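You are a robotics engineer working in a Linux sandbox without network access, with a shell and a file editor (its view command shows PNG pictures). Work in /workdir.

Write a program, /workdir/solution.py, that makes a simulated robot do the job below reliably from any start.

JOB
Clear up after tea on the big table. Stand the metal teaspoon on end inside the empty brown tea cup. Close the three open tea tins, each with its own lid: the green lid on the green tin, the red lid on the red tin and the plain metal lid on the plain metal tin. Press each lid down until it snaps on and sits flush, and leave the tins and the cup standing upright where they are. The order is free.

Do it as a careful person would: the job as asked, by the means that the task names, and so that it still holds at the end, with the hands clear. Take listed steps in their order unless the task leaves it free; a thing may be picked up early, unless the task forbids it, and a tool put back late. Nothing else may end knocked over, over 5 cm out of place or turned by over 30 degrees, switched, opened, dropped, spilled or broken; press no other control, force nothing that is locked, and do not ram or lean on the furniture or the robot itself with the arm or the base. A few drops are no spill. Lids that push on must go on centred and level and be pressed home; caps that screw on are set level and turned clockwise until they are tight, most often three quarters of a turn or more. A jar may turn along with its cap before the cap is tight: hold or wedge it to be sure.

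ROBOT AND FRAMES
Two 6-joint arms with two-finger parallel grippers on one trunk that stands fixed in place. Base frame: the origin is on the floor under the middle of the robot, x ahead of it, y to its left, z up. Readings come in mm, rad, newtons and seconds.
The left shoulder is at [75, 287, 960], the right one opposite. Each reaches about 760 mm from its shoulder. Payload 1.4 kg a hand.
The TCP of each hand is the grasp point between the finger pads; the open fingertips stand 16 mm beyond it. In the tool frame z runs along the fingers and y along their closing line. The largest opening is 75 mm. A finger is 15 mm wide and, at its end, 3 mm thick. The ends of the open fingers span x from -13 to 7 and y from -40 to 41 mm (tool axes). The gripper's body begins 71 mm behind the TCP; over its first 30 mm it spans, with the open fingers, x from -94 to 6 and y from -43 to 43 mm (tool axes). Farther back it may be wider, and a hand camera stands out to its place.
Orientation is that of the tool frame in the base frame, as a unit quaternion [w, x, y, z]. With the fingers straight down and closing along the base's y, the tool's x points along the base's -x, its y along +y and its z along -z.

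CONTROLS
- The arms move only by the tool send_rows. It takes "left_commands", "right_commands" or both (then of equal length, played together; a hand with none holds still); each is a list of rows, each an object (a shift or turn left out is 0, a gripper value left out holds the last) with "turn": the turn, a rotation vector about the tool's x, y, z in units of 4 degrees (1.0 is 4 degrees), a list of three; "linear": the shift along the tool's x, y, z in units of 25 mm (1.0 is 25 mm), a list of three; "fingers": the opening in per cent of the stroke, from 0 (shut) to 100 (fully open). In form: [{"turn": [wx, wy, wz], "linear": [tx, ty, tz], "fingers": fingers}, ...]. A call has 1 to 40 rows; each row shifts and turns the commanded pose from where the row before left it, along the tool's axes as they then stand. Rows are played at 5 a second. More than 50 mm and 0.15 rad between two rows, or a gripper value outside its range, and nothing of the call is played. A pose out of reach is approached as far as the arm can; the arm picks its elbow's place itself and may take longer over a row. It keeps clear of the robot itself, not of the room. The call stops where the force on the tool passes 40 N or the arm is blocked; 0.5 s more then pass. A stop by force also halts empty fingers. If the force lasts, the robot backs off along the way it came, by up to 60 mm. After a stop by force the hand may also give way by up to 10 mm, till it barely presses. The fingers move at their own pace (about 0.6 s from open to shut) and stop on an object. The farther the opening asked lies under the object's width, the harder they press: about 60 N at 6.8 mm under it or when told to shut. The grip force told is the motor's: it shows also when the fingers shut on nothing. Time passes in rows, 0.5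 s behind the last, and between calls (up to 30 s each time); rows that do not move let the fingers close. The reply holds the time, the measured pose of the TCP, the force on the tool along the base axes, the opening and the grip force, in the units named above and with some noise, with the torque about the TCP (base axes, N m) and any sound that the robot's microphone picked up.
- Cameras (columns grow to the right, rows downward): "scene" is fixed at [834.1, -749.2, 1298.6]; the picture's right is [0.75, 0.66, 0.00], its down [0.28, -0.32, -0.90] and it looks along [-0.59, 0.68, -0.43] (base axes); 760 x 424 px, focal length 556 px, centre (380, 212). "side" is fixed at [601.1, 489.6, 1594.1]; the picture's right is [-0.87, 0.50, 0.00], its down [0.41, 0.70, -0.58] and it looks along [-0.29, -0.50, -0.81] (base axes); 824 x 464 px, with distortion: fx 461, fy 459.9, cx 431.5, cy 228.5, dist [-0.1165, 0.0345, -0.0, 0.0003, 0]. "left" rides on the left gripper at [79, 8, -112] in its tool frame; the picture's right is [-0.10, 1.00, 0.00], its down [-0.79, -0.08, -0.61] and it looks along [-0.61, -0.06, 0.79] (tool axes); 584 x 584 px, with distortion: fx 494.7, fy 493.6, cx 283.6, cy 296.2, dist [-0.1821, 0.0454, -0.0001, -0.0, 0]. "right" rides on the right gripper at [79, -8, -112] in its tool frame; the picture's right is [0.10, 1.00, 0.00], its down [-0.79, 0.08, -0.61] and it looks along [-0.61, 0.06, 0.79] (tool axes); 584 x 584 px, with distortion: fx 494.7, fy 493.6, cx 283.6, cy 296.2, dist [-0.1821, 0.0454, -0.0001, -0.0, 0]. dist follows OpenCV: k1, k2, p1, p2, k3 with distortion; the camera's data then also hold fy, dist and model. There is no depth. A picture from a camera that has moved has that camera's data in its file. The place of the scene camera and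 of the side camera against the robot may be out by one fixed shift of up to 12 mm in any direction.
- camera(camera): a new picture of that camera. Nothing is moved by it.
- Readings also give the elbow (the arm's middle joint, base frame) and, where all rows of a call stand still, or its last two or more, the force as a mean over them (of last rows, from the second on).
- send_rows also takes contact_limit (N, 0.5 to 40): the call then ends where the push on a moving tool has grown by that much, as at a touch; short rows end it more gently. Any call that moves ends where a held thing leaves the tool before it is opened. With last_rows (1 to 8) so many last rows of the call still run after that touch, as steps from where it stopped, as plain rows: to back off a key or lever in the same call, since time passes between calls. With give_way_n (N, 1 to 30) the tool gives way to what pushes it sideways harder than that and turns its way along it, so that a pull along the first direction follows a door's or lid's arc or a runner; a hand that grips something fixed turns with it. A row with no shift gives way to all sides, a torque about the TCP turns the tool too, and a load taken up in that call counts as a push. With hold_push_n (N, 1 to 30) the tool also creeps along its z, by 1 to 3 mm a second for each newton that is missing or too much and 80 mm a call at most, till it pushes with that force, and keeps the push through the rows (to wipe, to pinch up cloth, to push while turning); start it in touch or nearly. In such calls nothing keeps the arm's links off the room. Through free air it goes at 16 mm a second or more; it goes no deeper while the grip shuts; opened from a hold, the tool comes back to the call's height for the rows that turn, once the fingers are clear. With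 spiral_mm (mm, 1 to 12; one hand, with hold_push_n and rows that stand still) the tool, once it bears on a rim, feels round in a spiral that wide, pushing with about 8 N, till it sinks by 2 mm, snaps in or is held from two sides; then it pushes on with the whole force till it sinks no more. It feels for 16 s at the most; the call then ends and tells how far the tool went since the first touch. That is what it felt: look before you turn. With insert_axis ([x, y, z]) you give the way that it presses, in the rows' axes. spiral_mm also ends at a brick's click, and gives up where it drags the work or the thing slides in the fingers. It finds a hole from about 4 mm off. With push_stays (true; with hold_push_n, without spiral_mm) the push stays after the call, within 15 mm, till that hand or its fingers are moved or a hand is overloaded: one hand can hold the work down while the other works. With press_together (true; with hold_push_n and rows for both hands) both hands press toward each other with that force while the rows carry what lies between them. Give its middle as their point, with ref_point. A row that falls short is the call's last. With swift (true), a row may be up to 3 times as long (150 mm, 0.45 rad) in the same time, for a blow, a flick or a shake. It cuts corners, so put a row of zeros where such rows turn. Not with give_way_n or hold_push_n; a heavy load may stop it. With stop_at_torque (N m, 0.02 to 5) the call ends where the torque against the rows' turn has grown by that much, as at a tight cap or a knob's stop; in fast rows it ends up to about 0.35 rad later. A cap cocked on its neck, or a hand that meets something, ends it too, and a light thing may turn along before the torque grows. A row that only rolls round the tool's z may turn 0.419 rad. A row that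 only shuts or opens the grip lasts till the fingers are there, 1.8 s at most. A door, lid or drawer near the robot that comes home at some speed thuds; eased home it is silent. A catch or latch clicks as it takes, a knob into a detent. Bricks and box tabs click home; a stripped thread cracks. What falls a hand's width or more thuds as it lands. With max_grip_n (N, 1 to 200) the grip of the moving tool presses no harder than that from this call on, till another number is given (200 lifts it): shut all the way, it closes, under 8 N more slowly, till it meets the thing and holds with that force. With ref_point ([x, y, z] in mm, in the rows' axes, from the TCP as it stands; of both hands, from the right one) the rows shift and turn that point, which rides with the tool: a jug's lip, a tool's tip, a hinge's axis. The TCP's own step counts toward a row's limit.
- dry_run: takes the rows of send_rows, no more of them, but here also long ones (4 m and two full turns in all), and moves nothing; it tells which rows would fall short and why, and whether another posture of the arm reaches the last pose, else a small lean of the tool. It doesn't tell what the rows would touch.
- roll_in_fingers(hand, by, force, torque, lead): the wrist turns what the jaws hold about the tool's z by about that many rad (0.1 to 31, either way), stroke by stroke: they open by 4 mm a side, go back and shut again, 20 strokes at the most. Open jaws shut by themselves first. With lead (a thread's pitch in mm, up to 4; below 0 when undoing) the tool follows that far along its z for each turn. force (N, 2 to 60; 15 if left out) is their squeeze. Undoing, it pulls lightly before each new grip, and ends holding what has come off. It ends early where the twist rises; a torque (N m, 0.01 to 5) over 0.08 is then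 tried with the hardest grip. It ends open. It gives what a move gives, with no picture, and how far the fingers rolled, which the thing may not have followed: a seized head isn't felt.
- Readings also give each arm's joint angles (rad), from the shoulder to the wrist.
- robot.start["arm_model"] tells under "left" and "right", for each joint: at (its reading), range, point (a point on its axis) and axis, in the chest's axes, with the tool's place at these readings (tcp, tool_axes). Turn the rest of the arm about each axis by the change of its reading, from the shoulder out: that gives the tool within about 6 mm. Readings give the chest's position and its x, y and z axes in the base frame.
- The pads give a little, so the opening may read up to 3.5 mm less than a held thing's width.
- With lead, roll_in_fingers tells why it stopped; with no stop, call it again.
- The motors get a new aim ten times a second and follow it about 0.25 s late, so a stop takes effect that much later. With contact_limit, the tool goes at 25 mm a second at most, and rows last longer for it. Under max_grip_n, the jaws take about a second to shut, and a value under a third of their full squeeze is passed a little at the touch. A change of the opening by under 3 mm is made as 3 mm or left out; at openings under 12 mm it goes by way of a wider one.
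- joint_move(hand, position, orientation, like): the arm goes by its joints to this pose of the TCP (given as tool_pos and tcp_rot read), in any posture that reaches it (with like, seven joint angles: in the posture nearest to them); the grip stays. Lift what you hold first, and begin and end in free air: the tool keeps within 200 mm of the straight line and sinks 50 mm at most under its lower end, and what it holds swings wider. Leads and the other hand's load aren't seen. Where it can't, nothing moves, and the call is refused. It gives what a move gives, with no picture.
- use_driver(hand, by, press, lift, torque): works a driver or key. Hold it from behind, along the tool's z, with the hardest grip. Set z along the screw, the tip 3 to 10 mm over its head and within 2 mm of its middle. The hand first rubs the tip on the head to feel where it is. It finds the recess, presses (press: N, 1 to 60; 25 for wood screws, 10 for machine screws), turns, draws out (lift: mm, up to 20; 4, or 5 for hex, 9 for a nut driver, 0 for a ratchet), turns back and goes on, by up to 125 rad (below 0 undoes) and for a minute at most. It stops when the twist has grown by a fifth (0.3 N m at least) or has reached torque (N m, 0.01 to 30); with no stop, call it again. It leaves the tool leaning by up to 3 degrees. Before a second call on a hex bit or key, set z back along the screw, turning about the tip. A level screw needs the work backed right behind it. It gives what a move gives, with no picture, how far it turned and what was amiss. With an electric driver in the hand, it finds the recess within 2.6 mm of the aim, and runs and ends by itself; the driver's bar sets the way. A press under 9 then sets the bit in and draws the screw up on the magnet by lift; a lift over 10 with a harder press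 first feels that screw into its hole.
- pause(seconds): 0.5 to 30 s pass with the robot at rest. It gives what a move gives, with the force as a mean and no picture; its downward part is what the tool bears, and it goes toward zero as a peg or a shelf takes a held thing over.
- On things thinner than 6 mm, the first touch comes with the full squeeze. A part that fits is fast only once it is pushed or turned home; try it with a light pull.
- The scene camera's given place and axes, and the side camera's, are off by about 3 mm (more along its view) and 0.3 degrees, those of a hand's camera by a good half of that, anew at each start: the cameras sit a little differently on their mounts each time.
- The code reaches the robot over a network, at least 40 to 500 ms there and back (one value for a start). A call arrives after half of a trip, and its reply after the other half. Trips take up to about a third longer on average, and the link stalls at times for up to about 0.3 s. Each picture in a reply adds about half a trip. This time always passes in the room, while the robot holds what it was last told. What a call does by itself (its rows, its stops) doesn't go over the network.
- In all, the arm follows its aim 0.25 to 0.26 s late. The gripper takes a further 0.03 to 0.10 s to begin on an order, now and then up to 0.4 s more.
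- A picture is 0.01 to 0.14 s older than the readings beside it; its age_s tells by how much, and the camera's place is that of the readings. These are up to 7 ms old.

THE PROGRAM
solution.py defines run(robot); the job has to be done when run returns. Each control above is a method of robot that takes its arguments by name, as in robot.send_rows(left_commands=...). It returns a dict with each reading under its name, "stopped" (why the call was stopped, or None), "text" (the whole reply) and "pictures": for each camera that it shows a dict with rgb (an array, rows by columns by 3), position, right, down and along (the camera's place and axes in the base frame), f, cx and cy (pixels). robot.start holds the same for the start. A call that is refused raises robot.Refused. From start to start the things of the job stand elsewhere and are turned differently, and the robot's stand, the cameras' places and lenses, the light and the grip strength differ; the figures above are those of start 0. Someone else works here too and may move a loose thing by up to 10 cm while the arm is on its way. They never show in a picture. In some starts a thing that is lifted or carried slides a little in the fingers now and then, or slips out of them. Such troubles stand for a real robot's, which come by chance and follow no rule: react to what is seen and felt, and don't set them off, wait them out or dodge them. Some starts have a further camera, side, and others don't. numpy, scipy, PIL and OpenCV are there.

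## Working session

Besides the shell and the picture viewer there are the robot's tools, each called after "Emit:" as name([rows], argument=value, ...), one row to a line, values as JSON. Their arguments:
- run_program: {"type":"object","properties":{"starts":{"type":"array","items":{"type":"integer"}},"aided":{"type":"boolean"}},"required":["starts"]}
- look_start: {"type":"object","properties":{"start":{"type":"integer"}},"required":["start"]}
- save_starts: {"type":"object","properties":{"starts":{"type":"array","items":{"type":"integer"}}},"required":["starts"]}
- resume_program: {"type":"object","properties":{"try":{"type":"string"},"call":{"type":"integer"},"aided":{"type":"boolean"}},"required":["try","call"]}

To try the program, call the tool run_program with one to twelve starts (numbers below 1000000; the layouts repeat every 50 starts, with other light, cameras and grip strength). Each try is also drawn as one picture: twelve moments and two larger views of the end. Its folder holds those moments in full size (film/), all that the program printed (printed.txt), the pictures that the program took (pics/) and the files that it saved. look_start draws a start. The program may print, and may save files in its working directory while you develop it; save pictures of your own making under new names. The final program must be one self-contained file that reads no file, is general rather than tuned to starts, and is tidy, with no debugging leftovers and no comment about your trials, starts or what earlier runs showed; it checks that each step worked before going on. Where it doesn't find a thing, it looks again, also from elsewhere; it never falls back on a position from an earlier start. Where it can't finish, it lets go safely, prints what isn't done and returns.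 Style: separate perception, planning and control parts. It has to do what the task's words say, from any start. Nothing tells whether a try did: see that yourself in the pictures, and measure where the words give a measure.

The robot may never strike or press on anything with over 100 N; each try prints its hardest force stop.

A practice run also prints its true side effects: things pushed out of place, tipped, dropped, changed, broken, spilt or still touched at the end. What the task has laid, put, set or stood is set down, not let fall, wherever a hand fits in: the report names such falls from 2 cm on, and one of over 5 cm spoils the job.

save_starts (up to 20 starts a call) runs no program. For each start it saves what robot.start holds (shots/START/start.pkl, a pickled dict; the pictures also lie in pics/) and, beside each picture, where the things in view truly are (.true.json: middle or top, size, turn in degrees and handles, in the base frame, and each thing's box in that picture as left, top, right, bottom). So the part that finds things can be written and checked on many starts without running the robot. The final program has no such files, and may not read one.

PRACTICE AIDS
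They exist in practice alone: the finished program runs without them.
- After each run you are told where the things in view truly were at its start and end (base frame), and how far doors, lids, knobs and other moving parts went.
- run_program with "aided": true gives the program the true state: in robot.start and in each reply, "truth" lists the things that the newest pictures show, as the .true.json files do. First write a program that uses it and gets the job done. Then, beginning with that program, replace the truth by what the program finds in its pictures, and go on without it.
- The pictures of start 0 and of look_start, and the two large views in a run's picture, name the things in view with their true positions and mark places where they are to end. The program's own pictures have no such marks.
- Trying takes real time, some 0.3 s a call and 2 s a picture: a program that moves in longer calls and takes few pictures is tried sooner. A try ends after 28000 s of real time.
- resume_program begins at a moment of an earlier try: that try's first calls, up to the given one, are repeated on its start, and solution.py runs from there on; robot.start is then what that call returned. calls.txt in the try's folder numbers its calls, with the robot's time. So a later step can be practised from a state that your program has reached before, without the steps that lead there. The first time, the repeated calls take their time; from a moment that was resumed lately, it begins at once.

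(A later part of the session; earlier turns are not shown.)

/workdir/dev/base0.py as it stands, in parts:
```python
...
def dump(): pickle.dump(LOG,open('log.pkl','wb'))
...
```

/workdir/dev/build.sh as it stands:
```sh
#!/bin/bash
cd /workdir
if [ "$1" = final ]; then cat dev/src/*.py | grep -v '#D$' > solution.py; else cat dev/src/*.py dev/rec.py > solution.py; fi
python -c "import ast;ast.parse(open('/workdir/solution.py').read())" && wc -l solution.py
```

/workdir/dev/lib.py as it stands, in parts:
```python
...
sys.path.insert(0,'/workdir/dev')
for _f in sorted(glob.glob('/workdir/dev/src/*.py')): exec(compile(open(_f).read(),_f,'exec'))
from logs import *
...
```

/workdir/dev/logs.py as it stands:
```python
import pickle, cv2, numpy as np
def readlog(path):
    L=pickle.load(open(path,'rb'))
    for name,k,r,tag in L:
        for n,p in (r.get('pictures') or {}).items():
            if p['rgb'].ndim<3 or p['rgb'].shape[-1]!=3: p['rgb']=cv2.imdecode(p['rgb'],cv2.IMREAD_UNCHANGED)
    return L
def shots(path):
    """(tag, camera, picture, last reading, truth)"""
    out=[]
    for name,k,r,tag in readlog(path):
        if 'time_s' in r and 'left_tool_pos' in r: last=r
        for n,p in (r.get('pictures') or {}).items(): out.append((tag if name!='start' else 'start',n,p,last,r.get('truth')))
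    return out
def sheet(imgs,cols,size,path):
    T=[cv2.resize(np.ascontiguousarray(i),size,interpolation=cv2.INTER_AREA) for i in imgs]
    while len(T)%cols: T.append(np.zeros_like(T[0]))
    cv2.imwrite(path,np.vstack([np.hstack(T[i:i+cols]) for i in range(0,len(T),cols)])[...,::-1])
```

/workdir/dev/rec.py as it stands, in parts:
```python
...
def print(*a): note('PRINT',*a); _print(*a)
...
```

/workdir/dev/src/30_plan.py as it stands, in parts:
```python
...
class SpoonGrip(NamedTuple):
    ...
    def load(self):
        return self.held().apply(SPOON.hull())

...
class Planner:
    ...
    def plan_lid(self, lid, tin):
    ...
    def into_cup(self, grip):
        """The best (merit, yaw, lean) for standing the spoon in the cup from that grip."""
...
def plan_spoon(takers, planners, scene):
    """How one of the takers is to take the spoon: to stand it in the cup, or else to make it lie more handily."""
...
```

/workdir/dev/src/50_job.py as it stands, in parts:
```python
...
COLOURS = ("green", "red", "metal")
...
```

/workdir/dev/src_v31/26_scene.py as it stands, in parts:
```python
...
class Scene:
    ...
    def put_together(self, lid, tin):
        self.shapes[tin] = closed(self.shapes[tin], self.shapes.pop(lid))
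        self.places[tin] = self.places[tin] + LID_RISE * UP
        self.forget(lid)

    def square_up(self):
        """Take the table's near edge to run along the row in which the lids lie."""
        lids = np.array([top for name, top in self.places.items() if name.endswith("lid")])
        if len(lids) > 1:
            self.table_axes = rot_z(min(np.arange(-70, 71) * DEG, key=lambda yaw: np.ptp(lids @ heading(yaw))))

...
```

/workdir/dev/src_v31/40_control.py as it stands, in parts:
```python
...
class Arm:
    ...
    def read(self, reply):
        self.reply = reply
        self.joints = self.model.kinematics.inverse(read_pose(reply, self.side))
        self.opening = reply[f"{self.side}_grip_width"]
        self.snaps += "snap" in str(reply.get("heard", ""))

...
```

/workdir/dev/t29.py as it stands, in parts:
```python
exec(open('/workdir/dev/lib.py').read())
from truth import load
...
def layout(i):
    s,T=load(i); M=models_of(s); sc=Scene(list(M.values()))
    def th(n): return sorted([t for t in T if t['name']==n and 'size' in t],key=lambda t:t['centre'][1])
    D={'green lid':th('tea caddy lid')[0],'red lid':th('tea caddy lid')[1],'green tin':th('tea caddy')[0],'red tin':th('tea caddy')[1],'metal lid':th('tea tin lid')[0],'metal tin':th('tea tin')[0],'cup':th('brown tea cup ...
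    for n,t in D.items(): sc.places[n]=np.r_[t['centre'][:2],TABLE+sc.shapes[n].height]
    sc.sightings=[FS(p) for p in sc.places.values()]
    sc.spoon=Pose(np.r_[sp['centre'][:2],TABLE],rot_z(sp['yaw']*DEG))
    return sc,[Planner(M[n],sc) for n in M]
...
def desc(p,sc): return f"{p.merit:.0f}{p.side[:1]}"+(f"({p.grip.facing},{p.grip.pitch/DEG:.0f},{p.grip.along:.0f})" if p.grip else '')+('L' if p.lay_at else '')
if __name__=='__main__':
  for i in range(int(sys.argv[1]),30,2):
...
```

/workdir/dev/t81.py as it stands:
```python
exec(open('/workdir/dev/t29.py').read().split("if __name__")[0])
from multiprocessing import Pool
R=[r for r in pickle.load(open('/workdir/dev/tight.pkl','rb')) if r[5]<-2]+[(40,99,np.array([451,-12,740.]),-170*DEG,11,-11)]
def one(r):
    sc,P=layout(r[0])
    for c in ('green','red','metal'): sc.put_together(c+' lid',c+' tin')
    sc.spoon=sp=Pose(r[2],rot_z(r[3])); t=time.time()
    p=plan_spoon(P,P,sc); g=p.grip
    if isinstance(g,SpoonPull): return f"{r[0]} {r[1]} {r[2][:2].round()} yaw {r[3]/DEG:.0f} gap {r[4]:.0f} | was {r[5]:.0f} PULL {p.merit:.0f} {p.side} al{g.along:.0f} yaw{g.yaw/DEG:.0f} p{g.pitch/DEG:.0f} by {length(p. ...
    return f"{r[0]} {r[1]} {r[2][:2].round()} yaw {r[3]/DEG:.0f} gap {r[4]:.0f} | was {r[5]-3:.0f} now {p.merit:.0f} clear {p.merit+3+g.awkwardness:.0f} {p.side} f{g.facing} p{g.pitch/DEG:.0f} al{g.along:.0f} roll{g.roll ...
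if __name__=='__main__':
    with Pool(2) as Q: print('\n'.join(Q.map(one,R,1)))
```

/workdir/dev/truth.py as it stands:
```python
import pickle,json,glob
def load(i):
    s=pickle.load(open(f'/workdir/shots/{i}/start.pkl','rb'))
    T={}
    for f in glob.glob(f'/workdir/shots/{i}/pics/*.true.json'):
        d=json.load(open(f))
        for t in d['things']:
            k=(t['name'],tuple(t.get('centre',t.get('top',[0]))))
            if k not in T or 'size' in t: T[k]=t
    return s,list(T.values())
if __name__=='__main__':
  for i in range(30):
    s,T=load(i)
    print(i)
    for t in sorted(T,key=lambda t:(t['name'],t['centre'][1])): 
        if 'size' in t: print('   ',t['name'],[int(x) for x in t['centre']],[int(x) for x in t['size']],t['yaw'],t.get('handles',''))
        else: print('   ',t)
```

```bash
cd /workdir && cat > dev/t98.py <<'E'
import sys
src=open('/workdir/dev/t29.py').read().split("if __name__")[0]
lib=open('/workdir/dev/lib.py').read().replace("/workdir/dev/src/","/workdir/dev/%s/"%sys.argv[1])
exec(lib); exec(src.split('\n',1)[1])
from multiprocessing import Pool
def one(i):
    sc,P=layout(i); sc.square_up(); out={}; t=time.time()
    todo=list(COLOURS)
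    while todo:
        plans={c:max(p.plan_lid(c+' lid',c+' tin') for p in P) for c in todo}
        c=max(plans,key=lambda c:plans[c].merit); out[c]=tuple(plans[c]); todo.remove(c); sc.put_together(c+' lid',c+' tin')
    t1=time.time()
    p=plan_spoon(P,P,sc); out['spoon']=(p.merit,p.side,tuple(p.grip) if p.grip else None,p.lay_at is not None)
    out['t']=(t1-t,time.time()-t1)
    if p.lay_at is not None:
        sc.spoon=p.lay_at; p=plan_spoon(P,P,sc)
    pl=[q for q in P if q.model.side==p.side][0]
    out['cup']=(p.lay_at is not None,)+tuple(pl.into_cup(p.grip))+(tuple(p.grip),p.side)
    return out
if __name__=='__main__':
    with Pool(2) as Q: pickle.dump(Q.map(one,range(50),1),open('/tmp/plans_%s.pkl'%sys.argv[1],'wb'))
E
(time OMP_NUM_THREADS=1 python dev/t98.py src_v31; time OMP_NUM_THREADS=1 python dev/t98.py src) 2>&1 | grep -v '^$\|user\|sys'
```

```text
real	3m42.693s
real	3m4.450s
```

```bash
cd /workdir && cat > dev/t99.py <<'E'
import pickle,numpy as np
A=pickle.load(open('/tmp/plans_src_v31.pkl','rb')); B=pickle.load(open('/tmp/plans_src.pkl','rb'))
D=180/np.pi
g=lambda t:'f%d p%.0f a%.0f'%(t[0],t[1]*D,t[2])
nl=0
for i,(a,b) in enumerate(zip(A,B)):
    o=[]
    for c in ('green','red','metal'):
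        if abs(a[c][0]-b[c][0])>.5 or a[c][1]!=b[c][1]: o.append('%s %.0f->%.0f'%(c,a[c][0],b[c][0]))
    if a['spoon'][1:]!=b['spoon'][1:] or abs(a['spoon'][0]-b['spoon'][0])>2: o.append('spoon %.0f %s %s %s -> %.0f %s %s %s'%(a['spoon'][0],a['spoon'][1][0],g(a['spoon'][2]),'L'*a['spoon'][3],b['spoon'][0],b['spoon'][1][0],g(b['spoon'][2]),'L'*b['spoon'][3]))
    if abs(a['cup'][1]-b['cup'][1])>2 or a['cup'][2]!=b['cup'][2]: o.append('cup %.0f y%.0f l%.0f %s -> %.0f y%.0f l%.0f %s'%(a['cup'][1],a['cup'][2]*D,a['cup'][3]*D,g(a['cup'][4]),b['cup'][1],b['cup'][2]*D,b['cup'][3]*D,g(b['cup'][4])))
    if o: print(i,' | '.join(o))
for X in (A,B): print('spoon',np.percentile([x['spoon'][0] for x in X],[0,10,50]).round(1),'cup',np.percentile([x['cup'][1] for x in X],[0,10,50]).round(1),'relay',sum(x['spoon'][3] for x in X),sum(x['cup'][0] for x in X),'t',np.mean([x['t'] for x in X],axis=0).round(1))
E
python dev/t99.py
```

```text
0 spoon 12 r f1 p24 a-10 L -> 11 r f1 p8 a-28 L
2 spoon 16 l f1 p24 a-28  -> 16 l f1 p32 a-28  | cup 16 y75 l20 f1 p24 a-28 -> 16 y255 l20 f1 p32 a-28
5 spoon 15 l f1 p32 a-28  -> 14 l f1 p24 a-28  | cup 15 y90 l20 f1 p32 a-28 -> 14 y240 l20 f1 p24 a-28
6 cup 15 y90 l20 f1 p16 a-42 -> 15 y240 l20 f1 p16 a-42
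7 spoon 11 l f-1 p0 a-10 L -> 13 r f-1 p16 a-28 L
8 cup 15 y105 l20 f1 p16 a-42 -> 14 y120 l20 f1 p24 a-28
9 spoon 16 l f1 p32 a-28  -> 14 l f1 p24 a-28  | cup 16 y270 l20 f1 p32 a-28 -> 14 y240 l20 f1 p24 a-28
10 cup 15 y90 l26 f1 p8 a-42 -> 15 y105 l20 f1 p32 a-42
11 spoon 12 r f-1 p32 a-10 L -> 10 r f-1 p32 a-10 L | cup 15 y90 l20 f1 p24 a-28 -> 13 y105 l20 f1 p32 a-42
13 spoon 15 l f1 p16 a-42  -> 15 l f1 p24 a-28  | cup 15 y90 l20 f1 p16 a-42 -> 15 y240 l20 f1 p24 a-28
15 spoon 15 l f1 p16 a-42  -> 14 l f1 p32 a-42 
16 cup 15 y105 l20 f1 p24 a-28 -> 15 y255 l20 f1 p32 a-42
17 cup 16 y90 l20 f1 p32 a-28 -> 15 y105 l20 f1 p24 a-28
18 spoon 15 l f1 p32 a-28  -> 14 l f1 p32 a-42  | cup 15 y90 l20 f1 p32 a-28 -> 14 y105 l20 f1 p32 a-42
19 cup 15 y255 l20 f1 p16 a-42 -> 15 y105 l20 f1 p32 a-42
20 spoon 15 l f1 p32 a-28  -> 13 l f1 p24 a-28  | cup 15 y270 l20 f1 p32 a-28 -> 15 y120 l20 f1 p24 a-28
21 cup 15 y90 l20 f1 p24 a-28 -> 14 y240 l20 f1 p24 a-28
22 cup 16 y90 l20 f1 p24 a-28 -> 14 y255 l26 f1 p32 a-42
23 spoon 10 r f1 p-16 a-28 L -> 8 r f1 p-16 a-10 L | cup 13 y90 l12 f1 p24 a-28 -> 11 y225 l26 f1 p32 a-42
24 spoon 15 l f1 p16 a-42  -> 14 l f1 p32 a-42 
25 cup 15 y105 l20 f1 p24 a-28 -> 14 y120 l20 f1 p32 a-28
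26 spoon 15 l f1 p16 a-42  -> 14 l f1 p32 a-42  | cup 15 y255 l20 f1 p16 a-42 -> 14 y105 l26 f1 p32 a-42
27 spoon 15 l f1 p16 a-42  -> 14 l f1 p32 a-42 
29 cup 16 y255 l20 f1 p24 a-28 -> 15 y240 l20 f1 p16 a-42
31 cup 16 y270 l20 f1 p24 a-28 -> 14 y120 l20 f1 p24 a-28
32 cup 16 y270 l20 f1 p24 a-28 -> 14 y120 l20 f1 p24 a-28
33 cup 15 y255 l20 f1 p16 a-42 -> 14 y105 l26 f1 p32 a-42
36 spoon 13 l f-1 p0 a-28 L -> 11 l f-1 p0 a-10 L
37 spoon 15 l f1 p8 a-42  -> 15 l f1 p24 a-28  | cup 15 y90 l26 f1 p8 a-42 -> 15 y240 l20 f1 p24 a-28
38 cup 16 y270 l20 f1 p16 a-42 -> 15 y120 l20 f1 p16 a-42
39 spoon 12 r f1 p16 a-10 L -> 11 r f1 p32 a-28 L | cup 15 y255 l20 f1 p24 a-28 -> 15 y240 l20 f1 p24 a-42
40 cup 15 y90 l20 f1 p24 a-28 -> 15 y240 l20 f1 p24 a-28
42 cup 15 y105 l20 f1 p16 a-42 -> 14 y120 l20 f1 p24 a-28
43 cup 16 y270 l20 f1 p24 a-28 -> 14 y120 l20 f1 p24 a-28
44 spoon 15 l f1 p24 a-28  -> 13 l f1 p32 a-42 
45 spoon 15 l f1 p16 a-42  -> 14 l f1 p24 a-28  | cup 15 y255 l20 f1 p16 a-42 -> 14 y240 l20 f1 p24 a-28
46 spoon 15 l f1 p24 a-28  -> 14 l f1 p32 a-42 
48 spoon 16 l f1 p24 a-28  -> 16 l f1 p32 a-28  | cup 16 y75 l20 f1 p24 a-28 -> 16 y255 l20 f1 p32 a-28
spoon [ 8.8 10.7 12.7] cup [13.1 14.6 15.2] relay 29 0 t [5.1 2.3]
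spoon [ 8.1 10.4 12.2] cup [11.1 13.8 14.5] relay 29 0 t [3.4 2.4]
```

```bash
cd /workdir && OMP_NUM_THREADS=1 python dev/t81.py > /tmp/new.txt; sed 's#dev/src/#dev/src_v31/#' dev/lib.py > /tmp/lib31.py; sed "s#/workdir/dev/lib.py#/tmp/lib31.py#" dev/t29.py > /tmp/t29_31.py; sed "s#/workdir/dev/t29.py#/tmp/t29_31.py#" dev/t81.py > /tmp/t81_31.py; OMP_NUM_THREADS=1 python /tmp/t81_31.py > /tmp/old.txt; paste -d'#' <(sed 's/.*| was [-0-9inf]* //; s/ [0-9]*s$//' /tmp/old.txt) <(sed 's/.*| was [-0-9inf]* //; s/ [0-9]*s$//' /tmp/new.txt) | awk -F'#' '{print ($1==$2 ? "= " $1 : $1 "  ==>  " $2)}'; bash dev/build.sh final; awk 'length>120' solution.py
```

```text
= now -6 clear 4 right f1 p0 al8 roll-24
PULL 8 left al48 yaw120 p10 by 40  ==>  PULL 8 left al48 yaw210 p30 by 40
= PULL 2 left al48 yaw165 p30 by 80
now -6 clear 4 left f-1 p16 al8 roll24  ==>  now -7 clear 7 left f-1 p16 al48 roll24
= PULL 2 left al48 yaw210 p30 by 80
PULL 12 left al48 yaw120 p10 by 60  ==>  PULL 12 left al48 yaw120 p20 by 60
= PULL 11 right al48 yaw240 p30 by 60
= PULL -12 right al-55 yaw90 p10 by 80
= now -9 clear -4 left f1 p32 al-10 roll-12
= PULL -6 right al-55 yaw45 p30 by 80
= PULL 18 left al48 yaw120 p30 by 80
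PULL 15 right al48 yaw240 p10 by 60  ==>  PULL 15 right al48 yaw240 p20 by 60
PULL 9 right al48 yaw240 p10 by 40  ==>  PULL 9 right al48 yaw240 p20 by 40
= PULL 16 left al48 yaw135 p30 by 80
= PULL 17 left al48 yaw135 p30 by 80
= PULL -8 right al48 yaw225 p20 by 80
= now -8 clear 2 right f-1 p16 al8 roll24
= PULL 11 right al48 yaw225 p30 by 40
PULL 17 left al48 yaw75 p20 by 40  ==>  PULL 17 left al48 yaw90 p20 by 40
= PULL 3 left al48 yaw180 p30 by 80
= PULL 2 left al48 yaw165 p30 by 80
now -13 clear -3 left f-1 p16 al8 roll24  ==>  now -13 clear -6 left f-1 p32 al8 roll12
now -11 clear -5 left f-1 p16 al-10 roll12  ==>  now -14 clear -8 left f-1 p32 al-10 roll12
= PULL 10 left al48 yaw75 p30 by 40
= PULL 18 left al48 yaw135 p30 by 60
= PULL 2 left al48 yaw195 p30 by 80
= PULL 14 left al48 yaw120 p30 by 60
= now -11 clear -3 left f1 p-16 al-10 roll24
= now -5 clear 6 left f1 p-16 al48 roll12
= now -8 clear 0 left f1 p-16 al-10 roll24
= PULL 16 right al-55 yaw60 p30 by 60
= PULL 2 left al48 yaw210 p30 by 80
1863 solution.py
        """The points of a body that rides with the tool, and of the motor that juts out of the wrist, at these poses."""
```

```bash
cd /workdir && sed -i 's/"""The points of a body that rides with the tool, and of the motor that juts out of the wrist, at these poses."""/"""Where a body that rides with the tool, and the motor that juts out of the wrist, are at these poses."""/' dev/src/30_plan.py && bash dev/build.sh final && awk 'length>120' solution.py; python dev/unused.py; cp solution.py dev/final_v32.py
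```

```text
1863 solution.py
unused __enter__
unused __exit__
outline {'toward'}
__exit__ {'trace', 'setback'}
```

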